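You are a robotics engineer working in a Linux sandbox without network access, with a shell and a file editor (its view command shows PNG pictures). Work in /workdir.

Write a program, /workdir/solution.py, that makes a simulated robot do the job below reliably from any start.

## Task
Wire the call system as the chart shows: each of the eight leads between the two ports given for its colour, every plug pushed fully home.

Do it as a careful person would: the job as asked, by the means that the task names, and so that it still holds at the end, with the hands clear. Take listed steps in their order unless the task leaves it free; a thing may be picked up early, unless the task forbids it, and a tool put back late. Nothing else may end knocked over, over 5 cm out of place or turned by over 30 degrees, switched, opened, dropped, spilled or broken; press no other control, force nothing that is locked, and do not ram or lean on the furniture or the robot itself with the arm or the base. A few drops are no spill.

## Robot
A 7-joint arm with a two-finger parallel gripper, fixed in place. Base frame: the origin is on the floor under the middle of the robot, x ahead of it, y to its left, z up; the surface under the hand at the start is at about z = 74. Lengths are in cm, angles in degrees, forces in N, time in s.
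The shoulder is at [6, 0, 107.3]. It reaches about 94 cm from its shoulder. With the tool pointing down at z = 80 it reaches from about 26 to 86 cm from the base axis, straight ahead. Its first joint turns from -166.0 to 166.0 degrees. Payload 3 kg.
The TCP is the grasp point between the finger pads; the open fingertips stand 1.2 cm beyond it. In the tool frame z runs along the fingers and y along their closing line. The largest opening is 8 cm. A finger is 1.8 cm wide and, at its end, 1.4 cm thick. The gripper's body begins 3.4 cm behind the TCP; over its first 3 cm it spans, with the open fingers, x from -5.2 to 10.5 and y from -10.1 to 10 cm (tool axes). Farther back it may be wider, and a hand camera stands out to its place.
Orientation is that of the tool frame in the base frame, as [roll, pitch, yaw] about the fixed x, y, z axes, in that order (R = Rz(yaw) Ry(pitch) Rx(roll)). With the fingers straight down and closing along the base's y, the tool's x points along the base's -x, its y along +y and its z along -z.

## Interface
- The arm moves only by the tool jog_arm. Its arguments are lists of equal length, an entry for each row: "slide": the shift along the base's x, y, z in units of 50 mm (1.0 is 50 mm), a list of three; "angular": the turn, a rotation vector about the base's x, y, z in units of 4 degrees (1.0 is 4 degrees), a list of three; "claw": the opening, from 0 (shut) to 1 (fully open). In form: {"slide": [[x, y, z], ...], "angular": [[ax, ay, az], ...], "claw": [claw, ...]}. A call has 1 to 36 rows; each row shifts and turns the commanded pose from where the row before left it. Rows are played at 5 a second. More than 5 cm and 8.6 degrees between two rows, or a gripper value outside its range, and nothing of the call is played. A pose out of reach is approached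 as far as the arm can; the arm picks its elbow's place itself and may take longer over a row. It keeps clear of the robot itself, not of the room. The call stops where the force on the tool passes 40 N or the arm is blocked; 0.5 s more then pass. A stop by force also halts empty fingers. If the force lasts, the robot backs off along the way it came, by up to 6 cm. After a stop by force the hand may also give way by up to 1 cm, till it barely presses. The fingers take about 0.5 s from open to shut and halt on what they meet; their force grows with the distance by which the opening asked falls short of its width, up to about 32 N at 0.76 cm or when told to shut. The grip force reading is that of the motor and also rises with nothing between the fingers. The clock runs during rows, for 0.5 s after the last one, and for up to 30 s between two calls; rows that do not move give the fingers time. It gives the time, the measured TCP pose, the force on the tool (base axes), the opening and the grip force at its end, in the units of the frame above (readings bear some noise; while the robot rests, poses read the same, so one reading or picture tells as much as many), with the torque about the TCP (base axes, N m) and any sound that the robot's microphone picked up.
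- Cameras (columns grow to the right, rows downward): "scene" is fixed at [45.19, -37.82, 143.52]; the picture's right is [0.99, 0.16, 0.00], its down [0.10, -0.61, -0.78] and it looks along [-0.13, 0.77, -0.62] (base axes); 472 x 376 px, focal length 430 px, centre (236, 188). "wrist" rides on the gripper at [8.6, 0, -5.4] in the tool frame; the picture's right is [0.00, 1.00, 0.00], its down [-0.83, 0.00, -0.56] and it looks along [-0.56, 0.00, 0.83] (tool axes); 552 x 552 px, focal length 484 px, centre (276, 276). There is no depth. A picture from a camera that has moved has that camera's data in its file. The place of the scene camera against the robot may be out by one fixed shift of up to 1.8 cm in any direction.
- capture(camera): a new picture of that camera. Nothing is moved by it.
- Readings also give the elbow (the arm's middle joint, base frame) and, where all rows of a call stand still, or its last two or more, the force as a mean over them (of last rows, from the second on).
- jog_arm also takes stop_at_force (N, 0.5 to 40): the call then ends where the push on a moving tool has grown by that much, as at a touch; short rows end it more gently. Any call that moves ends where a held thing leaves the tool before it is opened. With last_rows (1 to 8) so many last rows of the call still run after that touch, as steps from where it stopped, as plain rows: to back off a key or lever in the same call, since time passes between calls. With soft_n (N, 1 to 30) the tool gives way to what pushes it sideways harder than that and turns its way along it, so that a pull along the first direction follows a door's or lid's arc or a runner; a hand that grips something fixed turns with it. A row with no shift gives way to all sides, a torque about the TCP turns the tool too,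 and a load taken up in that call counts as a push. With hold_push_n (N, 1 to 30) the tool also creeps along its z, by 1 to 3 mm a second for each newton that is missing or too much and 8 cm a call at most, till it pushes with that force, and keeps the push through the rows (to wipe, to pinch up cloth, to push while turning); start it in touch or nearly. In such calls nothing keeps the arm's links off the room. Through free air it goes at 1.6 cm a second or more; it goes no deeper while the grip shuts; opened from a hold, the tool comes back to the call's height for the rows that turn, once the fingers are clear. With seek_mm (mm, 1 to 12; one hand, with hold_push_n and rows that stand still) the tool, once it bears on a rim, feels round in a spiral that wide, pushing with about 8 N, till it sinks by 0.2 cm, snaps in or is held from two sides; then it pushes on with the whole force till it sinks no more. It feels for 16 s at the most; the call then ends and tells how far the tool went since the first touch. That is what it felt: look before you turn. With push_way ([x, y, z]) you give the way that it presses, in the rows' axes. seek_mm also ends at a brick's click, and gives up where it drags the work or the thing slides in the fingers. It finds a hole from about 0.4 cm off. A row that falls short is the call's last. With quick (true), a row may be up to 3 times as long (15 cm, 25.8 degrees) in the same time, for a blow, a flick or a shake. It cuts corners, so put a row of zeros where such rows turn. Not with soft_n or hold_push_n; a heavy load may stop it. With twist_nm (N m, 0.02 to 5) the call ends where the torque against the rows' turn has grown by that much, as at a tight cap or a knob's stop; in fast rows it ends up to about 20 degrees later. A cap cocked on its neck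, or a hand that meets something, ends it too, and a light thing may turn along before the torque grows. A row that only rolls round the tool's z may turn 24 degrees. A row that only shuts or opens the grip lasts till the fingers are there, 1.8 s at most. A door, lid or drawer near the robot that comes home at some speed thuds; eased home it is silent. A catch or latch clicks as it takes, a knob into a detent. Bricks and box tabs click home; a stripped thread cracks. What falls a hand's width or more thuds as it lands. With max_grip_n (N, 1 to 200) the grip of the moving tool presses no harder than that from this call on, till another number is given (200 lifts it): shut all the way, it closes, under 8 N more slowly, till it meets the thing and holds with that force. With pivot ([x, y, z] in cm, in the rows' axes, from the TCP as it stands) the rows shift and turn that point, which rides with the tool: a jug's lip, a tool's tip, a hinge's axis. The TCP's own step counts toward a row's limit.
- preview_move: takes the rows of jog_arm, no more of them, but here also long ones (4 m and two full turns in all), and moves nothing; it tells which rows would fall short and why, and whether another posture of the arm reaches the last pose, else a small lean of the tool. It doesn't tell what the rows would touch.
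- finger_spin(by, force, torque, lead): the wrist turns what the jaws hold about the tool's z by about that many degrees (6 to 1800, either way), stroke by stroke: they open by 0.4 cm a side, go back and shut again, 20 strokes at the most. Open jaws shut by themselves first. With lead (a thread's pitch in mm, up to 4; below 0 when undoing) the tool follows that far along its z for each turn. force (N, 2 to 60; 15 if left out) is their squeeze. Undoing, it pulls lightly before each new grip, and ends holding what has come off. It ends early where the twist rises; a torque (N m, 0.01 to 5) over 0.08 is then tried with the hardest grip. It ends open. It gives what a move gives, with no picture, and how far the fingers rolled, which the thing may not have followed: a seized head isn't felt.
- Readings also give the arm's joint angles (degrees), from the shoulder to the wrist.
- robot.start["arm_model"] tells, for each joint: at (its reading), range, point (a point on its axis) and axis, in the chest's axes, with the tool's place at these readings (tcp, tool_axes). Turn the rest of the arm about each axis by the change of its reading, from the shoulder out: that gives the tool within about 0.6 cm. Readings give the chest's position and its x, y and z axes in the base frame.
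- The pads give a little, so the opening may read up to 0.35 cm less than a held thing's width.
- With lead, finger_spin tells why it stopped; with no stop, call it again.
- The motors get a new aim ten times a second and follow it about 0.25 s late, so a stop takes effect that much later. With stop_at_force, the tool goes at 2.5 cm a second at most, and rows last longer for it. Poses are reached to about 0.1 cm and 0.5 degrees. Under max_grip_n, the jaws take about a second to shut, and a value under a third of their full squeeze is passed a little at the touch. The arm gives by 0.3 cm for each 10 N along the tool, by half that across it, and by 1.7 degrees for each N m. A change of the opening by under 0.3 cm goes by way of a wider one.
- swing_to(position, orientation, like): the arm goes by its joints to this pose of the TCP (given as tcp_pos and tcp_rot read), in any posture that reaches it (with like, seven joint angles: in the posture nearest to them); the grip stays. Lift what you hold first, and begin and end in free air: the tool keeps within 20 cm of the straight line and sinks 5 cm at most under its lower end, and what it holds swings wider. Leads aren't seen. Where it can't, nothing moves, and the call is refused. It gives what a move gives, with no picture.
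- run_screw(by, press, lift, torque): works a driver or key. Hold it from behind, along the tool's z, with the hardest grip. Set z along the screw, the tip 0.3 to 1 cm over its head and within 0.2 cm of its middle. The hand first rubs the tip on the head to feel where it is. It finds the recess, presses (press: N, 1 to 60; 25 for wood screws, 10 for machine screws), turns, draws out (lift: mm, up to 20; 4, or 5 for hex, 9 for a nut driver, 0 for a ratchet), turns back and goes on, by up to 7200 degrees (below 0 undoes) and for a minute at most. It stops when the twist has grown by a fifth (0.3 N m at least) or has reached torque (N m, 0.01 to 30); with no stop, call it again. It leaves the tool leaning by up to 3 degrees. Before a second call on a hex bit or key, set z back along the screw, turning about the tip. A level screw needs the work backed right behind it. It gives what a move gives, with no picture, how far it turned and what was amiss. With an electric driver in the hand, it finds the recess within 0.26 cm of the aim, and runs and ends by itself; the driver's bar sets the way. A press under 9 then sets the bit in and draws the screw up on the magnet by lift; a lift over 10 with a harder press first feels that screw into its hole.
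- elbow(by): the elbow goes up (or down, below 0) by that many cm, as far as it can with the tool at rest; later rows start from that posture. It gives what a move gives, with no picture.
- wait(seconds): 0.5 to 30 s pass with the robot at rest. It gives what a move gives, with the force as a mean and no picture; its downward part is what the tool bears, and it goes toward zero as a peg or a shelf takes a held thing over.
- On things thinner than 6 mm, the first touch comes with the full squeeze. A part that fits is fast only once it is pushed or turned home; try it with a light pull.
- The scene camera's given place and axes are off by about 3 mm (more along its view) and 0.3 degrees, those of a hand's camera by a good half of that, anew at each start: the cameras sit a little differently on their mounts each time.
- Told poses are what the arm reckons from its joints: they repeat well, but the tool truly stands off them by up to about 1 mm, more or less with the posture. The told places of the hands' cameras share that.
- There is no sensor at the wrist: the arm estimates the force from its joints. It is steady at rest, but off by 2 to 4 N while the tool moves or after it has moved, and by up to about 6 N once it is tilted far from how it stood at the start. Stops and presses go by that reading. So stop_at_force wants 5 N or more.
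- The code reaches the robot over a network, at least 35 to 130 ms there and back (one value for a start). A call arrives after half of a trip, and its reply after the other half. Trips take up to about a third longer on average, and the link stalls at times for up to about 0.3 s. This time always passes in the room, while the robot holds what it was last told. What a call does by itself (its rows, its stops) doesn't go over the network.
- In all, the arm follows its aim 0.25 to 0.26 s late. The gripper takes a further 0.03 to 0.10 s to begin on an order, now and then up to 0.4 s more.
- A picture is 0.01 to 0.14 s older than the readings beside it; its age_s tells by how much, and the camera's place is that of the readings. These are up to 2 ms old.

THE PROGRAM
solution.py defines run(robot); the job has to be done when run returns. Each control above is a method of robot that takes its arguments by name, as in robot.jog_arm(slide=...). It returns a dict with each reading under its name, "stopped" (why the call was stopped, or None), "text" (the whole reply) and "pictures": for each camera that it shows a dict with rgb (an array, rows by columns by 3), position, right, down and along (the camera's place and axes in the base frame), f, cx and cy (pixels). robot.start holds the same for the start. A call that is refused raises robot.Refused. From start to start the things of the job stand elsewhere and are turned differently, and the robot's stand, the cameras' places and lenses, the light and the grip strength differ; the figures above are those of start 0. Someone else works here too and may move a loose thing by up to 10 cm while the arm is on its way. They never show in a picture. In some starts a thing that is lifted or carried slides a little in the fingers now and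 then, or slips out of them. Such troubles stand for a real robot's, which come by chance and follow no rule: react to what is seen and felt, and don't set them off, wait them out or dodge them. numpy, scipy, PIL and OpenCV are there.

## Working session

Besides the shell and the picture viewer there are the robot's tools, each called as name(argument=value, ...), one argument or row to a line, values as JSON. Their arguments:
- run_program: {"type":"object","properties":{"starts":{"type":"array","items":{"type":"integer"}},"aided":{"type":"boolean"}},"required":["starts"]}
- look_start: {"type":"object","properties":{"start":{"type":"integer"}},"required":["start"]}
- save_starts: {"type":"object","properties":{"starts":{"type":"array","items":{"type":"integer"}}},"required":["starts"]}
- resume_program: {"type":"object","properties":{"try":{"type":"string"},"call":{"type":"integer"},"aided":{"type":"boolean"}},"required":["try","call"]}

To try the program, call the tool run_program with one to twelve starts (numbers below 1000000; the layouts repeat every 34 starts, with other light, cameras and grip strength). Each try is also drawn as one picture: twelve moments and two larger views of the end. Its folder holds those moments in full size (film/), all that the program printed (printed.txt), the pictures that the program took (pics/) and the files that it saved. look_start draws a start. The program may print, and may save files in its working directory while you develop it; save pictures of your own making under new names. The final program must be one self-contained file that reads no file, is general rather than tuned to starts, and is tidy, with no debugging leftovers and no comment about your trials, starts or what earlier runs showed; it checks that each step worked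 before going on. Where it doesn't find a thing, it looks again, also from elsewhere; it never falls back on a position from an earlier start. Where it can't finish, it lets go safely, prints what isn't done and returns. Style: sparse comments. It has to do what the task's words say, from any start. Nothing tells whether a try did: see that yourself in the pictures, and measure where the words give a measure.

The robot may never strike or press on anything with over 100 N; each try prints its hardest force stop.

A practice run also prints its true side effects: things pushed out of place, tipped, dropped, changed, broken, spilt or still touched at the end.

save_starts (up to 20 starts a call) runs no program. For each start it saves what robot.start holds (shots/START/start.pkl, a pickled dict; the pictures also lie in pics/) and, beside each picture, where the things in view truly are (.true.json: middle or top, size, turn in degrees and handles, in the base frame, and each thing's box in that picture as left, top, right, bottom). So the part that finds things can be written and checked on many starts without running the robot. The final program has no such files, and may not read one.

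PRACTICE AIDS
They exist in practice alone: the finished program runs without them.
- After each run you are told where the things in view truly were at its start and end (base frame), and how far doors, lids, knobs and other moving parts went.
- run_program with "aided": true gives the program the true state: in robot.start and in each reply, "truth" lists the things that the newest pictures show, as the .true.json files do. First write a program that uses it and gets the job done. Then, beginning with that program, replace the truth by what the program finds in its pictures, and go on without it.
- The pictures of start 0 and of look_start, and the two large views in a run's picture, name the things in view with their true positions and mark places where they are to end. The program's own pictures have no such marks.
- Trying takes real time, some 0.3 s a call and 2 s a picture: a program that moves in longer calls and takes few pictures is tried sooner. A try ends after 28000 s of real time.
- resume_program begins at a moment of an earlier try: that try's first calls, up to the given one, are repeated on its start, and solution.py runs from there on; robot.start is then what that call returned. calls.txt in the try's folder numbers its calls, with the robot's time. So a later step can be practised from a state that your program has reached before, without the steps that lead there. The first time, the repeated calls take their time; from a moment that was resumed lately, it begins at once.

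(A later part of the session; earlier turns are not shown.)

run_program(
  starts=[1,15,11,22,8,21,25,10,13,29],
)

```text
start 1: the program ran to its end; ended at 45 s after 36 calls; force stops 0; side effects: none; picture: runs/011_start1/film.png
truly, at the start (base frame, cm): white lead middle [42.4, 50.7, 74.3]; white plug middle [54.0, 47.4, 74.6], turned -116.0 degrees; white plug middle [52.0, 43.5, 74.6], turned -116.0 degrees; pink lead middle [37.5, 28.3, 74.5]; pink plug middle [46.1, 36.8, 74.6], turned -48.0 degrees; pink plug middle [48.4, 33.9, 74.6], turned -56.0 degrees; purple lead middle [34.7, 31.8, 74.4]; purple plug middle [46.1, 27.8, 74.6], turned -116.0 degrees; purple plug middle [44.1, 24.8, 74.7], turned -117.0 degrees; green lead middle [42.1, 20.6, 74.4]; green plug middle [54.1, 18.3, 74.6], turned -107.0 degrees; green plug middle [52.6, 14.3, 74.6], turned -112.0 degrees; red lead middle [37.2, 8.4, 74.3]; red plug middle [49.1, 10.0, 74.6], turned -93.0 degrees; red plug middle [48.8, 5.6, 74.6], turned -93.0 degrees; blue lead middle [35.8, 0.4, 74.3]
truly, at the end (base frame, cm): white lead middle [42.4, 50.7, 74.3]; white plug middle [54.0, 47.4, 74.6], turned -116.0 degrees; white plug middle [52.0, 43.5, 74.6], turned -116.0 degrees; pink lead middle [37.5, 28.3, 74.5]; pink plug middle [46.1, 36.8, 74.6], turned -48.0 degrees; pink plug middle [48.4, 33.9, 74.6], turned -56.0 degrees; purple lead middle [34.7, 31.8, 74.4]; purple plug middle [46.1, 27.8, 74.6], turned -116.0 degrees; purple plug middle [44.1, 24.8, 74.7], turned -117.0 degrees; green lead middle [42.1, 20.6, 74.4]; green plug middle [54.1, 18.3, 74.6], turned -107.0 degrees; green plug middle [52.6, 14.3, 74.6], turned -112.0 degrees; red lead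 middle [37.2, 8.4, 74.3]; red plug middle [49.1, 10.0, 74.6], turned -93.0 degrees; red plug middle [48.8, 5.6, 74.6], turned -93.0 degrees; blue lead middle [35.8, 0.4, 74.3]
.8, 0.1, 180.0] | contact_force: [-0.3, 0.6, -1.2] | finger_gap: 8.0 | gripper_force: 0.0
   truth []
want [50.  -8.8 89. ] -> time: 18.6 | tcp_pos: [50.05, -8.84, 88.93] | tcp_rot: [179.8, 0.1, 180.0] | contact_force: [0.7, -0.8, -1.1] | finger_gap: 8.0 | gripper_force: 0.0
   truth []
want [50.  12.5 89. ] -> time: 21.0 | tcp_pos: [50.02, 12.46, 88.96] | tcp_rot: [179.8, 0.1, 180.0] | contact_force: [-2.5, -0.1, 0.4] | finger_gap: 8.0 | gripper_force: 0.1
   truth []
want [50.  33.7 89. ] -> time: 23.4 | tcp_pos: [50.07, 33.62, 88.93] | tcp_rot: [180.0, 0.1, 179.9] | contact_force: [-0.8, -0.9, -0.2] | finger_gap: 8.0 | gripper_force: 0.1
   truth []
want [50. 49. 89.] -> time: 25.5 | tcp_pos: [50.01, 48.95, 88.97] | tcp_rot: [179.9, 0.1, -180.0] | contact_force: [0.6, 1.2, 0.0] | finger_gap: 8.0 | gripper_force: 0.1
   truth []
want [51.  3. 87.] -> time: 29.5 | tcp_pos: [51.02, 2.99, 87.02] | tcp_rot: [179.9, 0.2, -150.1] | contact_force: [-0.5, -0.3, 0.1] | finger_gap: 8.0 | gripper_force: 0.0
   truth []
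want [51. 19. 87.] -> time: 32.1 | tcp_pos: [51.02, 19.01, 87.05] | tcp_rot: [179.8, 0.1, 149.8] | contact_force: [-1.2, -0.6, -0.4] | finger_gap: 8.0 | gripper_force: 0.1
   truth []
want [53.  12.5 83.5] -> time: 34.0 | tcp_pos: [52.99, 12.55, 83.48] | tcp_rot: [-179.8, -0.1, -180.0] | contact_force: [-1.2, 0.9, -0.2] | finger_gap: 8.0 | gripper_force: 0.0
   truth []
want [45.  12.5 84. ] -> time: 35.6 | tcp_pos: [44.94, 12.55, 84.05] | tcp_rot: [180.0, 20.1, 179.9] | contact_force: [-0.6, -0.5, 0.0] | finger_gap: 8.0 | gripper_force: 0.0
   truth []
want [37. 11. 83.] -> time: 37.1 | tcp_pos: [36.91, 11.03, 83.09] | tcp_rot: [179.9, 0.1, 179.9] | contact_force: [-0.3, 1.3, -1.7] | finger_gap: 4.8 | gripper_force: 0.0
   truth []
want [37.  5. 83.] -> time: 38.3 | tcp_pos: [36.94, 4.95, 83.1] | tcp_rot: [179.9, 0.1, 180.0] | contact_force: [-2.0, -0.8, -1.5] | finger_gap: 4.8 | gripper_force: 0.1
   truth []
want [47. 44. 84.] -> time: 41.9 | tcp_pos: [46.94, 44.07, 83.98] | tcp_rot: [180.0, 0.0, 179.9] | contact_force: [-1.5, 0.6, -0.3] | finger_gap: 8.0 | gripper_force: 0.1
   truth []
want [47. 37. 84.] -> time: 43.4 | tcp_pos: [46.89, 37.04, 84.01] | tcp_rot: [179.8, 0.1, 179.9] | contact_force: [-1.2, 2.6, -1.2] | finger_gap: 8.0 | gripper_force: 0.0
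   truth []
want [52. 41. 86.] -> time: 44.8 | tcp_pos: [51.92, 41.03, 86.01] | tcp_rot: [180.0, 0.0, 179.9] | contact_force: [-0.3, 1.6, -0.6] | finger_gap: 8.0 | gripper_force: 0.1
   truth []

start 15: the program ran to its end; ended at 44 s after 36 calls; force stops 0; side effects: none; picture: runs/011_start15/film.png
truly, at the start (base frame, cm): white lead middle [8.1, 63.6, 74.3]; white plug middle [14.1, 74.0, 74.6], turned -40.0 degrees; white plug middle [17.4, 71.2, 74.6], turned -40.0 degrees; pink lead middle [17.5, 58.7, 74.3]; pink plug middle [24.3, 68.9, 74.6], turned -44.0 degrees; pink plug middle [27.5, 65.8, 74.6], turned -44.0 degrees; purple lead middle [25.4, 52.7, 74.3]; purple plug middle [31.0, 63.3, 74.6], turned -39.0 degrees; purple plug middle [34.5, 60.5, 74.6], turned -39.0 degrees; green lead middle [32.1, 47.1, 74.3]; green plug middle [41.4, 55.2, 74.6], turned -59.0 degrees; green plug middle [43.6, 51.4, 74.6], turned -59.0 degrees; red lead middle [43.1, 31.6, 74.3]; red plug middle [46.6, 43.2, 74.6], turned -27.0 degrees; red plug middle [50.5, 41.1, 74.6], turned -27.0 degrees; blue lead middle [49.6, 20.7, 74.5]
truly, at the end (base frame, cm): white lead middle [8.1, 63.6, 74.3]; white plug middle [14.1, 74.0, 74.6], turned -40.0 degrees; white plug middle [17.4, 71.2, 74.6], turned -40.0 degrees; pink lead middle [17.5, 58.7, 74.3]; pink plug middle [24.3, 68.9, 74.6], turned -44.0 degrees; pink plug middle [27.5, 65.8, 74.6], turned -44.0 degrees; purple lead middle [25.4, 52.7, 74.3]; purple plug middle [31.0, 63.3, 74.6], turned -39.0 degrees; purple plug middle [34.5, 60.5, 74.6], turned -39.0 degrees; green lead middle [32.1, 47.1, 74.3]; green plug middle [41.4, 55.2, 74.6], turned -59.0 degrees; green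 plug middle [43.6, 51.4, 74.6], turned -59.0 degrees; red lead middle [43.1, 31.6, 74.3]; red plug middle [46.6, 43.2, 74.6], turned -27.0 degrees; red plug middle [50.5, 41.1, 74.6], turned -27.0 degrees; blue lead middle [49.6, 20.7, 74.5]
: 0.1
   truth []
want [59.64 31.64 89.  ] -> time: 18.1 | tcp_pos: [59.61, 31.66, 89.05] | tcp_rot: [-179.8, 0.2, -134.9] | contact_force: [0.7, 1.4, -0.7] | finger_gap: 8.01 | gripper_force: 0.0
   truth []
want [44.58 46.7  89.  ] -> time: 20.5 | tcp_pos: [44.63, 46.72, 88.99] | tcp_rot: [-179.8, 0.1, -134.9] | contact_force: [0.7, -0.6, -2.4] | finger_gap: 8.01 | gripper_force: 0.0
   truth []
want [29.58 61.69 89.  ] -> time: 22.9 | tcp_pos: [29.64, 61.68, 89.0] | tcp_rot: [-179.8, 0.1, -134.9] | contact_force: [1.1, 2.0, -0.6] | finger_gap: 8.01 | gripper_force: 0.1
   truth []
want [18.77 72.51 89.  ] -> time: 25.0 | tcp_pos: [18.83, 72.43, 88.95] | tcp_rot: [-179.8, 0.1, -134.9] | contact_force: [-0.1, 0.0, -1.3] | finger_gap: 8.01 | gripper_force: 0.0
   truth []
want [52.   40.69 87.  ] -> time: 29.1 | tcp_pos: [52.13, 40.59, 87.11] | tcp_rot: [179.9, 0.0, -105.1] | contact_force: [-1.1, 1.9, -1.7] | finger_gap: 8.01 | gripper_force: 0.1
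   truth []
want [40.69 52.   87.  ] -> time: 31.7 | tcp_pos: [40.79, 51.95, 87.11] | tcp_rot: [179.9, 0.2, -165.1] | contact_force: [-0.5, 3.1, -1.6] | finger_gap: 8.01 | gripper_force: 0.1
   truth []
want [46.7  48.82 83.5 ] -> time: 33.6 | tcp_pos: [46.77, 48.71, 83.58] | tcp_rot: [-180.0, -0.1, -135.0] | contact_force: [-0.5, 3.4, 0.7] | finger_gap: 8.01 | gripper_force: 0.0
   truth []
want [41.04 43.16 84.  ] -> time: 35.0 | tcp_pos: [41.08, 43.03, 84.1] | tcp_rot: [179.8, 19.9, -135.2] | contact_force: [0.7, 2.7, 0.0] | finger_gap: 8.01 | gripper_force: 0.1
   truth []
want [36.44 36.44 83.  ] -> time: 36.7 | tcp_pos: [36.49, 36.37, 83.11] | tcp_rot: [180.0, 0.0, -135.2] | contact_force: [-0.1, 2.6, -1.1] | finger_gap: 4.79 | gripper_force: 0.0
   truth []
want [40.69 32.2  83.  ] -> time: 37.9 | tcp_pos: [40.75, 32.14, 83.13] | tcp_rot: [180.0, 0.0, -135.2] | contact_force: [1.7, 1.0, -0.1] | finger_gap: 4.79 | gripper_force: 0.0
   truth []
want [20.18 66.85 84.  ] -> time: 41.5 | tcp_pos: [20.33, 66.69, 84.06] | tcp_rot: [-179.9, 0.0, -135.2] | contact_force: [1.6, 0.7, -0.6] | finger_gap: 8.01 | gripper_force: 0.1
   truth []
want [25.13 61.9  84.  ] -> time: 43.0 | tcp_pos: [25.29, 61.74, 84.09] | tcp_rot: [180.0, 0.0, -135.2] | contact_force: [0.6, -0.4, -0.8] | finger_gap: 8.01 | gripper_force: 0.0
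   truth []
want [25.84 68.26 86.  ] -> time: 44.4 | tcp_pos: [25.97, 68.08, 86.14] | tcp_rot: [-179.9, 0.0, -135.2] | contact_force: [-0.6, 1.6, 0.5] | finger_gap: 8.01 | gripper_force: 0.1
   truth []

start 11: the program ran to its end; ended at 49 s after 36 calls; force stops 0; side effects: none; picture: runs/011_start11/film.png
truly, at the start (base frame, cm): white lead middle [60.5, -1.0, 74.3]; white plug middle [71.6, -5.6, 74.6], turned -123.0 degrees; white plug middle [69.2, -9.3, 74.6], turned -123.0 degrees; pink lead middle [47.9, 0.0, 74.2]; pink plug middle [58.5, -6.3, 74.6], turned -131.0 degrees; pink plug middle [55.6, -9.6, 74.6], turned -131.0 degrees; purple lead middle [49.8, -13.5, 74.3]; purple plug middle [60.2, -19.5, 74.6], turned -130.0 degrees; purple plug middle [57.4, -22.8, 74.6], turned -130.0 degrees; green lead middle [40.9, -22.8, 74.3]; green plug middle [52.0, -27.5, 74.6], turned -119.0 degrees; green plug middle [49.9, -31.3, 74.6], turned -119.0 degrees; red lead middle [31.1, -26.9, 74.3]; red plug middle [43.1, -28.3, 74.6], turned -107.0 degrees; red plug middle [41.7, -32.5, 74.6], turned -107.0 degrees; blue lead middle [22.4, -30.8, 74.3]
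truly, at the end (base frame, cm): white lead middle [60.5, -1.0, 74.3]; white plug middle [71.6, -5.6, 74.6], turned -123.0 degrees; white plug middle [69.2, -9.3, 74.6], turned -123.0 degrees; pink lead middle [47.9, 0.0, 74.2]; pink plug middle [58.5, -6.3, 74.6], turned -131.0 degrees; pink plug middle [55.6, -9.6, 74.6], turned -131.0 degrees; purple lead middle [49.8, -13.5, 74.3]; purple plug middle [60.2, -19.5, 74.6], turned -130.0 degrees; green lead middle [40.9, -22.8, 74.3]; red lead middle [31.1, -26.9, 74.3]; blue lead middle [22.4, -30.8, 74.3]; orange plug middle [36.7, -45.7, 74.6], turned -124.0 degrees; orange plug middle [34.2, -49.3, 74.6], turned -124.0 degrees; yellow plug middle [21.7, -60.5, 74.6], turned -127.0 degrees; yellow plug middle [19.0, -64.1, 74.6], turned -127.0 degrees; wiring chart middle [71.0, -54.1, 91.1], turned -135.0 degrees
.69 -14.58  89.  ] -> time: 22.0 | tcp_pos: [62.59, -14.62, 88.95] | tcp_rot: [-179.9, 0.1, 135.0] | contact_force: [0.0, -1.0, 0.1] | finger_gap: 8.0 | gripper_force: 0.0
   truth []
want [ 47.7  -29.58  89.  ] -> time: 24.6 | tcp_pos: [47.62, -29.56, 89.04] | tcp_rot: [-179.9, 0.1, 135.0] | contact_force: [0.2, 0.3, -0.1] | finger_gap: 8.0 | gripper_force: 0.0
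   truth []
want [ 32.64 -44.64  89.  ] -> time: 27.2 | tcp_pos: [32.62, -44.59, 89.02] | tcp_rot: [-179.9, 0.1, 135.0] | contact_force: [0.2, 0.0, -0.1] | finger_gap: 8.0 | gripper_force: 0.0
   truth []
want [ 21.39 -55.88  89.  ] -> time: 29.5 | tcp_pos: [21.37, -55.85, 89.0] | tcp_rot: [-179.9, 0.1, 135.0] | contact_force: [-0.1, 0.0, -0.5] | finger_gap: 8.0 | gripper_force: 0.1
   truth []
want [ 41.69 -37.    87.  ] -> time: 32.5 | tcp_pos: [41.72, -36.96, 87.0] | tcp_rot: [-179.8, 0.0, 165.1] | contact_force: [-0.9, -1.0, 0.2] | finger_gap: 8.0 | gripper_force: 0.1
   truth []
want [ 53.   -25.69  87.  ] -> time: 35.3 | tcp_pos: [53.05, -25.56, 87.0] | tcp_rot: [-179.7, 0.1, 104.8] | contact_force: [-1.4, -2.2, 0.7] | finger_gap: 8.0 | gripper_force: 0.2
   truth []
want [ 49.82 -31.7   83.5 ] -> time: 37.4 | tcp_pos: [49.78, -31.6, 83.49] | tcp_rot: [-180.0, 0.1, 134.8] | contact_force: [0.4, 0.0, -0.5] | finger_gap: 8.0 | gripper_force: 0.2
   truth []
want [ 44.16 -26.04  84.  ] -> time: 39.0 | tcp_pos: [44.15, -25.96, 83.99] | tcp_rot: [-179.9, 20.3, 135.0] | contact_force: [0.4, -0.7, -0.1] | finger_gap: 8.0 | gripper_force: 0.1
   truth []
want [ 37.44 -21.44  83.  ] -> time: 40.6 | tcp_pos: [37.36, -21.31, 83.02] | tcp_rot: [-179.9, 0.1, 134.8] | contact_force: [0.6, -1.0, -0.2] | finger_gap: 4.8 | gripper_force: 0.0
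   truth []
want [ 33.2  -25.69  83.  ] -> time: 42.0 | tcp_pos: [33.2, -25.57, 83.07] | tcp_rot: [-179.9, 0.0, 134.8] | contact_force: [0.2, 0.8, -0.2] | finger_gap: 4.8 | gripper_force: 0.0
   truth []
want [67.85 -5.18 84.  ] -> time: 45.8 | tcp_pos: [67.74, -5.14, 83.98] | tcp_rot: [-179.8, 0.0, 134.8] | contact_force: [-0.7, -1.0, -0.4] | finger_gap: 8.0 | gripper_force: 0.2
   truth []
want [ 62.9  -10.13  84.  ] -> time: 47.5 | tcp_pos: [62.81, -10.05, 84.01] | tcp_rot: [-179.9, 0.1, 134.8] | contact_force: [1.4, 0.0, -0.1] | finger_gap: 8.0 | gripper_force: 0.1
   truth []
want [ 69.26 -10.84  86.  ] -> time: 49.1 | tcp_pos: [69.18, -10.82, 86.06] | tcp_rot: [-179.8, 0.0, 134.8] | contact_force: [-1.0, 0.0, -0.8] | finger_gap: 8.0 | gripper_force: 0.0
   truth []

start 22: the program ran to its end; ended at 44 s after 36 calls; force stops 0; side effects: none; picture: runs/011_start22/film.png
truly, at the start (base frame, cm): white lead middle [40.5, 37.8, 74.3]; white plug middle [50.7, 44.0, 74.6], turned -69.0 degrees; white plug middle [52.3, 39.9, 74.6], turned -69.0 degrees; pink lead middle [40.5, 26.4, 74.3]; pink plug middle [52.7, 27.7, 74.6], turned -94.0 degrees; pink plug middle [52.4, 23.3, 74.6], turned -94.0 degrees; purple lead middle [38.4, 17.4, 74.3]; purple plug middle [50.1, 19.9, 74.6], turned -89.0 degrees; purple plug middle [50.2, 15.5, 74.6], turned -89.0 degrees; green lead middle [35.7, 1.8, 74.3]; green plug middle [45.3, 9.5, 74.6], turned -61.0 degrees; green plug middle [47.4, 5.7, 74.6], turned -61.0 degrees; red lead middle [40.3, -7.7, 74.3]; red plug middle [50.1, -0.7, 74.6], turned -66.0 degrees; red plug middle [51.9, -4.8, 74.6], turned -66.0 degrees; blue lead middle [35.0, -19.0, 74.4]
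truly, at the end (base frame, cm): white lead middle [40.5, 37.8, 74.3]; white plug middle [50.7, 44.0, 74.6], turned -69.0 degrees; white plug middle [52.3, 39.9, 74.6], turned -69.0 degrees; pink lead middle [40.5, 26.4, 74.3]; pink plug middle [52.7, 27.7, 74.6], turned -94.0 degrees; pink plug middle [52.4, 23.3, 74.6], turned -94.0 degrees; purple lead middle [38.4, 17.4, 74.3]; purple plug middle [50.1, 19.9, 74.6], turned -89.0 degrees; purple plug middle [50.2, 15.5, 74.6], turned -89.0 degrees; green lead middle [35.7, 1.8, 74.3]; green plug middle [45.3, 9.5, 74.6], turned -61.0 degrees; green plug middle [47.4, 5.7, 74.6], turned -61.0 degrees; red lead middle [40.3, -7.7, 74.3]; red plug middle [50.1, -0.7, 74.6], turned -66.0 degrees; red plug middle [51.9, -4.8, 74.6], turned -66.0 degrees; blue lead middle [35.0, -19.0, 74.4]
.1, -179.9] | contact_force: [-1.0, -0.4, 0.5] | finger_gap: 8.01 | gripper_force: 0.1
   truth []
want [ 50.  -19.8  89. ] -> time: 18.1 | tcp_pos: [49.96, -19.81, 89.0] | tcp_rot: [179.9, -0.1, 180.0] | contact_force: [-0.3, 0.0, 1.9] | finger_gap: 8.01 | gripper_force: 0.1
   truth []
want [50.   1.5 89. ] -> time: 20.5 | tcp_pos: [50.0, 1.54, 89.02] | tcp_rot: [179.9, -0.1, 180.0] | contact_force: [-0.6, 0.3, 1.6] | finger_gap: 8.01 | gripper_force: 0.0
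   truth []
want [50.  22.7 89. ] -> time: 22.9 | tcp_pos: [49.97, 22.7, 88.98] | tcp_rot: [179.9, -0.1, 180.0] | contact_force: [-0.5, 0.2, 1.0] | finger_gap: 8.01 | gripper_force: 0.0
   truth []
want [50. 38. 89.] -> time: 24.9 | tcp_pos: [49.99, 38.02, 88.96] | tcp_rot: [179.9, -0.1, 180.0] | contact_force: [-0.9, 0.8, 0.8] | finger_gap: 8.01 | gripper_force: 0.1
   truth []
want [51. -8. 87.] -> time: 28.9 | tcp_pos: [50.96, -7.89, 87.05] | tcp_rot: [179.8, -0.1, -149.9] | contact_force: [0.3, 0.5, 1.2] | finger_gap: 8.01 | gripper_force: 0.1
   truth []
want [51.  8. 87.] -> time: 31.5 | tcp_pos: [50.94, 8.13, 87.15] | tcp_rot: [-180.0, 0.0, 149.7] | contact_force: [-1.3, -0.1, 1.7] | finger_gap: 8.01 | gripper_force: 0.1
   truth []
want [53.   1.5 83.5] -> time: 33.3 | tcp_pos: [52.95, 1.57, 83.59] | tcp_rot: [179.9, 0.2, 179.9] | contact_force: [-0.3, -0.2, 1.4] | finger_gap: 8.01 | gripper_force: 0.0
   truth []
want [45.   1.5 84. ] -> time: 34.7 | tcp_pos: [44.95, 1.57, 84.18] | tcp_rot: [179.9, 19.9, 179.7] | contact_force: [-1.5, 1.2, 1.2] | finger_gap: 8.01 | gripper_force: 0.0
   truth []
want [37.  0. 83.] -> time: 36.4 | tcp_pos: [36.85, 0.15, 83.17] | tcp_rot: [179.7, 0.2, 179.7] | contact_force: [-0.9, 0.1, 1.9] | finger_gap: 4.79 | gripper_force: 0.1
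   truth []
want [37. -6. 83.] -> time: 37.5 | tcp_pos: [36.9, -5.95, 83.19] | tcp_rot: [180.0, 0.1, 179.9] | contact_force: [-0.7, 0.7, -0.9] | finger_gap: 4.79 | gripper_force: 0.0
   truth []
want [47. 33. 84.] -> time: 41.1 | tcp_pos: [46.89, 33.16, 84.08] | tcp_rot: [-179.9, 0.0, 179.9] | contact_force: [-0.6, -1.4, 0.9] | finger_gap: 8.01 | gripper_force: 0.1
   truth []
want [47. 26. 84.] -> time: 42.5 | tcp_pos: [46.87, 26.14, 84.07] | tcp_rot: [180.0, 0.1, 179.9] | contact_force: [0.4, 0.6, 1.4] | finger_gap: 8.01 | gripper_force: 0.1
   truth []
want [52. 30. 86.] -> time: 44.0 | tcp_pos: [51.86, 30.15, 86.1] | tcp_rot: [-179.9, 0.0, 179.9] | contact_force: [-0.3, -1.3, 1.9] | finger_gap: 8.01 | gripper_force: 0.0
   truth []

start 8: the program ran to its end; ended at 47 s after 36 calls; force stops 0; side effects: none; picture: runs/011_start8/film.png
truly, at the start (base frame, cm): white lead middle [1.3, 54.1, 74.2]; white plug middle [7.4, 64.4, 74.6], turned -41.0 degrees; white plug middle [10.7, 61.6, 74.6], turned -41.0 degrees; pink lead middle [14.3, 60.2, 74.3]; pink plug middle [21.4, 70.3, 74.6], turned -49.0 degrees; pink plug middle [24.3, 67.0, 74.6], turned -49.0 degrees; purple lead middle [17.9, 47.4, 74.3]; purple plug middle [25.0, 57.0, 74.6], turned -47.0 degrees; purple plug middle [28.0, 53.8, 74.6], turned -47.0 degrees; green lead middle [29.3, 35.9, 74.4]; green plug middle [31.7, 47.8, 74.6], turned -20.0 degrees; green plug middle [35.8, 46.4, 74.6], turned -20.0 degrees; red lead middle [39.6, 34.7, 74.5]; red plug middle [47.6, 43.7, 74.6], turned -58.0 degrees; red plug middle [49.9, 39.9, 74.6], turned -58.0 degrees; blue lead middle [32.3, 28.6, 74.3]
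truly, at the end (base frame, cm): white lead middle [1.3, 54.1, 74.2]; white plug middle [7.4, 64.4, 74.6], turned -41.0 degrees; white plug middle [10.7, 61.6, 74.6], turned -41.0 degrees; pink lead middle [14.3, 60.2, 74.3]; pink plug middle [21.4, 70.3, 74.6], turned -49.0 degrees; pink plug middle [24.3, 67.0, 74.6], turned -49.0 degrees; purple lead middle [17.9, 47.4, 74.3]; purple plug middle [25.0, 57.0, 74.6], turned -47.0 degrees; purple plug middle [28.0, 53.8, 74.6], turned -47.0 degrees; green lead middle [29.3, 35.9, 74.4]; green plug middle [31.7, 47.8, 74.6], turned -20.0 degrees; green plug middle [35.8, 46.4, 74.6], turned -20.0 degrees; red lead middle [39.6, 34.7, 74.5]; red plug middle [47.6, 43.7, 74.6], turned -58.0 degrees; red plug middle [49.9, 39.9, 74.6], turned -58.0 degrees; blue lead middle [32.3, 28.6, 74.3]
e: 0.1
   truth []
want [52.64 32.64 89.  ] -> time: 20.0 | tcp_pos: [52.64, 32.67, 89.02] | tcp_rot: [-179.8, 0.0, -135.1] | contact_force: [2.7, -0.9, -0.9] | finger_gap: 8.01 | gripper_force: 0.1
   truth []
want [37.58 47.7  89.  ] -> time: 22.5 | tcp_pos: [37.56, 47.78, 89.0] | tcp_rot: [-179.8, 0.0, -135.2] | contact_force: [1.6, 0.3, -1.5] | finger_gap: 8.01 | gripper_force: 0.1
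   truth []
want [22.58 62.69 89.  ] -> time: 25.0 | tcp_pos: [22.69, 62.73, 88.98] | tcp_rot: [-179.9, 0.0, -135.2] | contact_force: [0.8, 0.4, -1.5] | finger_gap: 8.01 | gripper_force: 0.1
   truth []
want [11.77 73.51 89.  ] -> time: 27.2 | tcp_pos: [11.81, 73.49, 88.96] | tcp_rot: [-179.9, -0.1, -135.2] | contact_force: [1.8, -2.2, 0.2] | finger_gap: 8.01 | gripper_force: 0.1
   truth []
want [45.   41.69 87.  ] -> time: 31.3 | tcp_pos: [45.13, 41.62, 87.02] | tcp_rot: [179.9, 0.1, -105.0] | contact_force: [1.3, 0.1, -0.8] | finger_gap: 8.01 | gripper_force: 0.1
   truth []
want [33.69 53.   87.  ] -> time: 34.0 | tcp_pos: [33.8, 52.97, 87.05] | tcp_rot: [-179.8, 0.1, -165.1] | contact_force: [1.8, -2.1, -0.1] | finger_gap: 8.01 | gripper_force: 0.1
   truth []
want [39.7  49.82 83.5 ] -> time: 36.0 | tcp_pos: [39.8, 49.8, 83.57] | tcp_rot: [-180.0, 0.1, -134.8] | contact_force: [2.4, -0.1, 0.6] | finger_gap: 8.01 | gripper_force: 0.0
   truth []
want [34.04 44.16 84.  ] -> time: 37.5 | tcp_pos: [34.07, 44.12, 84.07] | tcp_rot: [179.9, 20.1, -135.1] | contact_force: [2.3, -1.0, -1.2] | finger_gap: 8.01 | gripper_force: 0.0
   truth []
want [29.44 37.44 83.  ] -> time: 39.0 | tcp_pos: [29.5, 37.43, 83.09] | tcp_rot: [179.7, 0.1, -135.1] | contact_force: [1.8, -0.4, -1.0] | finger_gap: 4.81 | gripper_force: 0.1
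   truth []
want [33.69 33.2  83.  ] -> time: 40.4 | tcp_pos: [33.74, 33.13, 83.06] | tcp_rot: [179.7, 0.1, -135.1] | contact_force: [2.7, -1.3, -1.0] | finger_gap: 4.81 | gripper_force: 0.1
   truth []
want [13.18 67.85 84.  ] -> time: 44.1 | tcp_pos: [13.33, 67.78, 84.07] | tcp_rot: [179.9, -0.1, -135.1] | contact_force: [0.9, -0.7, -0.1] | finger_gap: 8.01 | gripper_force: 0.1
   truth []
want [18.13 62.9  84.  ] -> time: 45.6 | tcp_pos: [18.27, 62.82, 84.13] | tcp_rot: [179.9, 0.0, -135.1] | contact_force: [1.9, -1.8, -1.2] | finger_gap: 8.01 | gripper_force: 0.0
   truth []
want [18.84 69.26 86.  ] -> time: 47.2 | tcp_pos: [18.99, 69.13, 86.08] | tcp_rot: [180.0, -0.1, -135.1] | contact_force: [2.6, 0.0, 0.0] | finger_gap: 8.01 | gripper_force: 0.0
   truth []

start 21: the program ran to its end; ended at 47 s after 36 calls; force stops 0; side effects: none; picture: runs/011_start21/film.png
truly, at the start (base frame, cm): white lead middle [41.1, 49.0, 74.3]; white plug middle [53.3, 50.9, 74.6], turned -86.0 degrees; white plug middle [52.5, 46.1, 74.6], turned -97.0 degrees; pink lead middle [52.1, 51.4, 74.3]; pink plug middle [64.8, 49.7, 74.6], turned -110.0 degrees; pink plug middle [62.2, 45.8, 74.6], turned -98.0 degrees; purple lead middle [44.1, 30.4, 74.4]; purple plug middle [56.2, 30.4, 74.6], turned -101.0 degrees; purple plug middle [55.3, 26.4, 74.6], turned -102.0 degrees; green lead middle [50.6, 27.0, 74.3]; green plug middle [62.9, 25.0, 74.6], turned -110.0 degrees; green plug middle [61.0, 21.0, 74.6], turned -105.0 degrees; red lead middle [46.4, 13.3, 74.3]; red plug middle [58.4, 12.6, 74.6], turned -104.0 degrees; red plug middle [57.3, 8.3, 74.6], turned -104.0 degrees; blue lead middle [48.7, -3.4, 74.3]
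truly, at the end (base frame, cm): white lead middle [41.1, 49.0, 74.3]; white plug middle [53.3, 50.9, 74.6], turned -86.0 degrees; white plug middle [52.5, 46.1, 74.6], turned -97.0 degrees; pink lead middle [52.1, 51.4, 74.3]; pink plug middle [64.8, 49.7, 74.6], turned -110.0 degrees; pink plug middle [62.2, 45.8, 74.6], turned -98.0 degrees; purple lead middle [44.1, 30.4, 74.4]; purple plug middle [56.2, 30.4, 74.6], turned -101.0 degrees; purple plug middle [55.3, 26.4, 74.6], turned -102.0 degrees; green lead middle [50.6, 27.0, 74.3]; green plug middle [62.9, 25.0, 74.6], turned -110.0 degrees; green plug middle [61.0, 21.0, 74.6], turned -105.0 degrees; red lead middle [46.4, 13.3, 74.3]; red plug middle [58.4, 12.6, 74.6], turned -104.0 degrees; red plug middle [57.3, 8.3, 74.6], turned -104.0 degrees; blue lead middle [48.7, -3.4, 74.3]
] | contact_force: [0.1, -0.8, -1.7] | finger_gap: 7.99 | gripper_force: 0.1
   truth []
want [60.  -4.8 89. ] -> time: 19.7 | tcp_pos: [59.95, -4.87, 89.03] | tcp_rot: [179.9, 0.1, -179.9] | contact_force: [-1.1, -0.6, -0.4] | finger_gap: 7.99 | gripper_force: 0.1
   truth []
want [60.  16.5 89. ] -> time: 22.2 | tcp_pos: [59.95, 16.44, 88.97] | tcp_rot: [179.9, 0.1, -179.9] | contact_force: [0.1, 0.0, -0.9] | finger_gap: 7.99 | gripper_force: 0.1
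   truth []
want [60.  37.7 89. ] -> time: 24.7 | tcp_pos: [59.99, 37.69, 88.96] | tcp_rot: [179.9, 0.1, -179.9] | contact_force: [-0.1, 0.0, -0.7] | finger_gap: 7.99 | gripper_force: 0.1
   truth []
want [60. 53. 89.] -> time: 26.9 | tcp_pos: [59.97, 52.96, 89.03] | tcp_rot: [179.9, 0.1, -179.9] | contact_force: [0.8, 0.3, -3.0] | finger_gap: 7.99 | gripper_force: 0.1
   truth []
want [61.  7. 87.] -> time: 31.0 | tcp_pos: [60.95, 7.03, 87.08] | tcp_rot: [179.9, 0.1, -150.3] | contact_force: [-0.2, 0.6, -0.6] | finger_gap: 7.99 | gripper_force: 0.0
   truth []
want [61. 23. 87.] -> time: 33.7 | tcp_pos: [60.97, 23.05, 87.09] | tcp_rot: [-179.9, 0.0, 149.9] | contact_force: [0.5, -0.7, -1.1] | finger_gap: 7.99 | gripper_force: 0.1
   truth []
want [63.  16.5 83.5] -> time: 35.6 | tcp_pos: [62.94, 16.47, 83.6] | tcp_rot: [179.7, 0.0, 180.0] | contact_force: [0.3, 0.9, -0.7] | finger_gap: 7.99 | gripper_force: 0.0
   truth []
want [55.  16.5 84. ] -> time: 37.2 | tcp_pos: [54.91, 16.51, 84.12] | tcp_rot: [180.0, 19.8, 179.8] | contact_force: [-1.1, 1.8, -0.5] | finger_gap: 7.99 | gripper_force: 0.1
   truth []
want [47. 15. 83.] -> time: 38.7 | tcp_pos: [46.86, 15.07, 83.14] | tcp_rot: [179.9, 0.0, 179.8] | contact_force: [0.1, -0.5, 0.3] | finger_gap: 4.79 | gripper_force: 0.1
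   truth []
want [47.  9. 83.] -> time: 40.0 | tcp_pos: [46.93, 8.99, 83.14] | tcp_rot: [179.9, -0.1, 179.8] | contact_force: [0.2, 0.1, -0.5] | finger_gap: 4.79 | gripper_force: 0.0
   truth []
want [57. 48. 84.] -> time: 43.8 | tcp_pos: [56.81, 48.05, 84.06] | tcp_rot: [180.0, -0.1, 179.8] | contact_force: [-0.5, 0.2, -1.5] | finger_gap: 7.99 | gripper_force: 0.1
   truth []
want [57. 41. 84.] -> time: 45.3 | tcp_pos: [56.85, 41.14, 84.05] | tcp_rot: [179.9, -0.1, 179.8] | contact_force: [0.4, 0.3, -1.2] | finger_gap: 7.99 | gripper_force: 0.0
   truth []
want [62. 45. 86.] -> time: 46.9 | tcp_pos: [61.86, 45.03, 86.07] | tcp_rot: [180.0, -0.1, 179.8] | contact_force: [-0.1, -0.5, -0.3] | finger_gap: 7.99 | gripper_force: 0.2
   truth []

start 25: the program ran to its end; ended at 44 s after 36 calls; force stops 0; side effects: none; picture: runs/011_start25/film.png
truly, at the start (base frame, cm): white lead middle [46.0, 48.2, 74.3]; white plug middle [54.7, 56.4, 74.6], turned -57.0 degrees; white plug middle [57.1, 52.7, 74.6], turned -57.0 degrees; pink lead middle [39.2, 38.2, 74.2]; pink plug middle [51.1, 41.3, 74.6], turned -86.0 degrees; pink plug middle [51.4, 36.9, 74.6], turned -86.0 degrees; purple lead middle [48.3, 29.8, 74.3]; purple plug middle [59.6, 33.8, 74.6], turned -81.0 degrees; purple plug middle [60.3, 29.5, 74.6], turned -81.0 degrees; green lead middle [45.4, 16.9, 74.3]; green plug middle [55.4, 23.9, 74.6], turned -65.0 degrees; green plug middle [57.2, 20.0, 74.6], turned -65.0 degrees; red lead middle [51.9, 5.8, 74.3]; red plug middle [63.2, 10.4, 74.6], turned -80.0 degrees; red plug middle [63.7, 5.8, 74.6], turned -75.0 degrees; blue lead middle [44.5, 1.0, 74.4]
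truly, at the end (base frame, cm): white lead middle [46.0, 48.2, 74.3]; white plug middle [54.7, 56.4, 74.6], turned -57.0 degrees; white plug middle [57.1, 52.7, 74.6], turned -57.0 degrees; pink lead middle [39.2, 38.2, 74.2]; pink plug middle [51.1, 41.3, 74.6], turned -86.0 degrees; pink plug middle [51.4, 36.9, 74.6], turned -86.0 degrees; purple lead middle [48.3, 29.8, 74.3]; purple plug middle [59.6, 33.8, 74.6], turned -81.0 degrees; purple plug middle [60.3, 29.5, 74.6], turned -81.0 degrees; green lead middle [45.4, 16.9, 74.3]; green plug middle [55.4, 23.9, 74.6], turned -65.0 degrees; green plug middle [57.2, 20.0, 74.6], turned -65.0 degrees; red lead middle [51.9, 5.8, 74.3]; red plug middle [63.2, 10.4, 74.6], turned -80.0 degrees; red plug middle [63.7, 5.8, 74.6], turned -75.0 degrees; blue lead middle [44.5, 1.0, 74.4]
force: [-1.1, 0.8, 0.6] | finger_gap: 8.01 | gripper_force: 0.0
   truth []
want [60.  38.7 89. ] -> time: 18.8 | tcp_pos: [59.99, 38.67, 88.97] | tcp_rot: [179.8, 0.1, 180.0] | contact_force: [-1.7, 1.4, -0.4] | finger_gap: 8.01 | gripper_force: 0.0
   truth []
want [60.  17.5 89. ] -> time: 21.3 | tcp_pos: [60.02, 17.51, 88.97] | tcp_rot: [179.8, 0.1, 180.0] | contact_force: [-0.6, 0.1, -0.5] | finger_gap: 8.01 | gripper_force: 0.2
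   truth []
want [60.  -3.8 89. ] -> time: 23.7 | tcp_pos: [59.9, -3.81, 88.95] | tcp_rot: [179.8, 0.1, 180.0] | contact_force: [-1.1, 1.1, 0.1] | finger_gap: 8.01 | gripper_force: 0.0
   truth []
want [ 60.  -19.7  89. ] -> time: 25.7 | tcp_pos: [59.95, -19.72, 88.94] | tcp_rot: [179.8, 0.1, 179.9] | contact_force: [-1.8, 0.9, -0.1] | finger_gap: 8.01 | gripper_force: 0.0
   truth []
want [61.  8. 87.] -> time: 28.6 | tcp_pos: [60.93, 8.01, 86.96] | tcp_rot: [-179.9, -0.1, -150.0] | contact_force: [0.2, -0.1, 0.3] | finger_gap: 8.01 | gripper_force: 0.0
   truth []
want [61. 24. 87.] -> time: 31.2 | tcp_pos: [60.98, 24.02, 86.96] | tcp_rot: [-179.9, -0.2, 150.0] | contact_force: [-0.1, -0.2, -0.5] | finger_gap: 8.01 | gripper_force: 0.1
   truth []
want [63.  17.5 83.5] -> time: 33.0 | tcp_pos: [62.98, 17.54, 83.51] | tcp_rot: [179.8, -0.1, -179.9] | contact_force: [-1.3, 0.6, -0.7] | finger_gap: 8.01 | gripper_force: 0.1
   truth []
want [55.  17.5 84. ] -> time: 34.5 | tcp_pos: [55.0, 17.52, 83.97] | tcp_rot: [179.6, 19.9, 179.8] | contact_force: [0.0, -1.2, -0.3] | finger_gap: 8.01 | gripper_force: 0.0
   truth []
want [47. 16. 83.] -> time: 35.9 | tcp_pos: [46.94, 16.0, 83.02] | tcp_rot: [179.8, 0.2, 179.8] | contact_force: [-0.3, -0.2, 0.9] | finger_gap: 4.8 | gripper_force: 0.1
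   truth []
want [47. 10. 83.] -> time: 37.1 | tcp_pos: [46.96, 10.02, 83.03] | tcp_rot: [-179.9, -0.1, -180.0] | contact_force: [-1.5, 1.3, -0.5] | finger_gap: 4.8 | gripper_force: 0.0
   truth []
want [57. 49. 84.] -> time: 40.8 | tcp_pos: [56.9, 49.14, 83.97] | tcp_rot: [-179.9, -0.1, -180.0] | contact_force: [-0.3, -0.3, 0.9] | finger_gap: 8.01 | gripper_force: 0.1
   truth []
want [57. 42. 84.] -> time: 42.2 | tcp_pos: [56.94, 42.09, 83.97] | tcp_rot: [-180.0, -0.1, -180.0] | contact_force: [0.2, 1.5, 0.8] | finger_gap: 8.01 | gripper_force: 0.0
   truth []
want [62. 46. 86.] -> time: 43.6 | tcp_pos: [61.85, 46.06, 85.99] | tcp_rot: [-179.9, -0.1, -180.0] | contact_force: [-1.3, 0.7, -0.3] | finger_gap: 8.01 | gripper_force: 0.1
   truth []

start 10: the program ran to its end; ended at 46 s after 36 calls; force stops 0; side effects: none; picture: runs/011_start10/film.png
truly, at the start (base frame, cm): white lead middle [-6.4, 51.9, 74.2]; white plug middle [2.2, 60.2, 74.6], turned -56.0 degrees; white plug middle [4.7, 56.6, 74.6], turned -56.0 degrees; pink lead middle [3.2, 51.6, 74.3]; pink plug middle [12.3, 60.1, 74.6], turned -62.0 degrees; pink plug middle [14.3, 56.2, 74.6], turned -62.0 degrees; purple lead middle [15.9, 38.3, 74.3]; purple plug middle [19.1, 49.9, 74.6], turned -26.0 degrees; purple plug middle [23.1, 47.9, 74.6], turned -27.0 degrees; green lead middle [25.2, 39.9, 74.3]; green plug middle [32.6, 49.9, 74.6], turned -48.0 degrees; green plug middle [35.4, 46.5, 74.6], turned -48.0 degrees; red lead middle [24.9, 31.1, 74.3]; red plug middle [33.9, 39.0, 74.6], turned -60.0 degrees; red plug middle [36.2, 35.2, 74.6], turned -60.0 degrees; blue lead middle [39.1, 21.3, 74.4]
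truly, at the end (base frame, cm): white lead middle [-6.4, 51.9, 74.2]; white plug middle [2.2, 60.2, 74.6], turned -56.0 degrees; white plug middle [4.7, 56.6, 74.6], turned -56.0 degrees; pink lead middle [3.2, 51.6, 74.3]; pink plug middle [12.3, 60.1, 74.6], turned -62.0 degrees; pink plug middle [14.3, 56.2, 74.6], turned -62.0 degrees; purple lead middle [15.9, 38.3, 74.3]; purple plug middle [19.1, 49.9, 74.6], turned -26.0 degrees; purple plug middle [23.1, 47.9, 74.6], turned -27.0 degrees; green lead middle [25.2, 39.9, 74.3]; green plug middle [32.6, 49.9, 74.6], turned -48.0 degrees; green plug middle [35.4, 46.5, 74.6], turned -48.0 degrees; red lead middle [24.9, 31.1, 74.3]; red plug middle [33.9, 39.0, 74.6], turned -60.0 degrees; red plug middle [36.2, 35.2, 74.6], turned -60.0 degrees; blue lead middle [39.1, 21.3, 74.4]
: 0.1
   truth []
want [48.64 28.64 89.  ] -> time: 19.2 | tcp_pos: [48.58, 28.73, 88.94] | tcp_rot: [-179.9, 0.2, -135.2] | contact_force: [-0.3, -1.0, -1.0] | finger_gap: 8.01 | gripper_force: 0.0
   truth []
want [33.58 43.7  89.  ] -> time: 21.7 | tcp_pos: [33.53, 43.76, 88.93] | tcp_rot: [-179.9, 0.1, -135.2] | contact_force: [1.4, -1.4, 0.2] | finger_gap: 8.01 | gripper_force: 0.0
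   truth []
want [18.58 58.69 89.  ] -> time: 24.2 | tcp_pos: [18.57, 58.73, 88.95] | tcp_rot: [-179.9, 0.1, -135.2] | contact_force: [1.0, -0.9, 0.2] | finger_gap: 8.01 | gripper_force: 0.0
   truth []
want [ 7.77 69.51 89.  ] -> time: 26.3 | tcp_pos: [7.8, 69.49, 88.91] | tcp_rot: [-179.9, 0.2, -135.2] | contact_force: [1.0, -0.2, -0.2] | finger_gap: 8.01 | gripper_force: 0.1
   truth []
want [41.   37.69 87.  ] -> time: 30.5 | tcp_pos: [41.11, 37.7, 87.02] | tcp_rot: [-179.9, -0.2, -105.2] | contact_force: [0.2, -0.1, -0.2] | finger_gap: 8.01 | gripper_force: 0.0
   truth []
want [29.69 49.   87.  ] -> time: 33.2 | tcp_pos: [29.71, 49.0, 87.03] | tcp_rot: [-179.7, 0.1, -165.2] | contact_force: [1.5, -1.2, 0.6] | finger_gap: 8.01 | gripper_force: 0.0
   truth []
want [35.7  45.82 83.5 ] -> time: 35.1 | tcp_pos: [35.77, 45.8, 83.54] | tcp_rot: [-179.9, -0.1, -135.2] | contact_force: [-1.1, 0.7, 0.7] | finger_gap: 8.01 | gripper_force: 0.0
   truth []
want [30.04 40.16 84.  ] -> time: 36.7 | tcp_pos: [30.13, 40.1, 84.01] | tcp_rot: [179.9, 19.9, -135.0] | contact_force: [0.9, -1.8, 0.5] | finger_gap: 8.01 | gripper_force: 0.1
   truth []
want [25.44 33.44 83.  ] -> time: 38.1 | tcp_pos: [25.44, 33.42, 83.07] | tcp_rot: [179.9, 0.0, -134.9] | contact_force: [1.2, -0.4, 0.0] | finger_gap: 4.8 | gripper_force: 0.0
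   truth []
want [29.69 29.2  83.  ] -> time: 39.4 | tcp_pos: [29.77, 29.15, 83.07] | tcp_rot: [179.9, -0.1, -134.9] | contact_force: [-0.5, -0.2, 0.5] | finger_gap: 4.8 | gripper_force: 0.1
   truth []
want [ 9.18 63.85 84.  ] -> time: 43.1 | tcp_pos: [9.21, 63.77, 83.97] | tcp_rot: [-179.9, -0.1, -135.1] | contact_force: [0.1, -1.8, 0.3] | finger_gap: 8.01 | gripper_force: 0.1
   truth []
want [14.13 58.9  84.  ] -> time: 44.6 | tcp_pos: [14.19, 58.85, 84.03] | tcp_rot: [180.0, -0.1, -135.1] | contact_force: [0.0, -0.5, 0.7] | finger_gap: 8.01 | gripper_force: 0.1
   truth []
want [14.84 65.26 86.  ] -> time: 46.1 | tcp_pos: [14.96, 65.17, 86.02] | tcp_rot: [-179.9, -0.2, -135.1] | contact_force: [1.2, -2.8, 0.0] | finger_gap: 8.01 | gripper_force: 0.1
   truth []

start 13: the program ran to its end; ended at 48 s after 36 calls; force stops 0; side effects: none; picture: runs/011_start13/film.png
truly, at the start (base frame, cm): white lead middle [-1.9, 61.1, 74.3]; white plug middle [6.7, 69.4, 74.6], turned -56.0 degrees; white plug middle [9.1, 65.7, 74.6], turned -56.0 degrees; pink lead middle [4.4, 43.5, 74.3]; pink plug middle [10.7, 54.0, 74.6], turned -42.0 degrees; pink plug middle [14.0, 51.0, 74.6], turned -41.0 degrees; purple lead middle [14.3, 53.0, 74.3]; purple plug middle [19.3, 63.9, 74.6], turned -35.0 degrees; purple plug middle [22.9, 61.3, 74.6], turned -35.0 degrees; green lead middle [24.1, 42.9, 74.3]; green plug middle [31.2, 52.9, 74.6], turned -46.0 degrees; green plug middle [34.3, 49.7, 74.6], turned -46.0 degrees; red lead middle [31.3, 27.0, 74.3]; red plug middle [32.7, 38.9, 74.6], turned -18.0 degrees; red plug middle [36.9, 37.6, 74.6], turned -18.0 degrees; blue lead middle [40.6, 20.3, 74.3]
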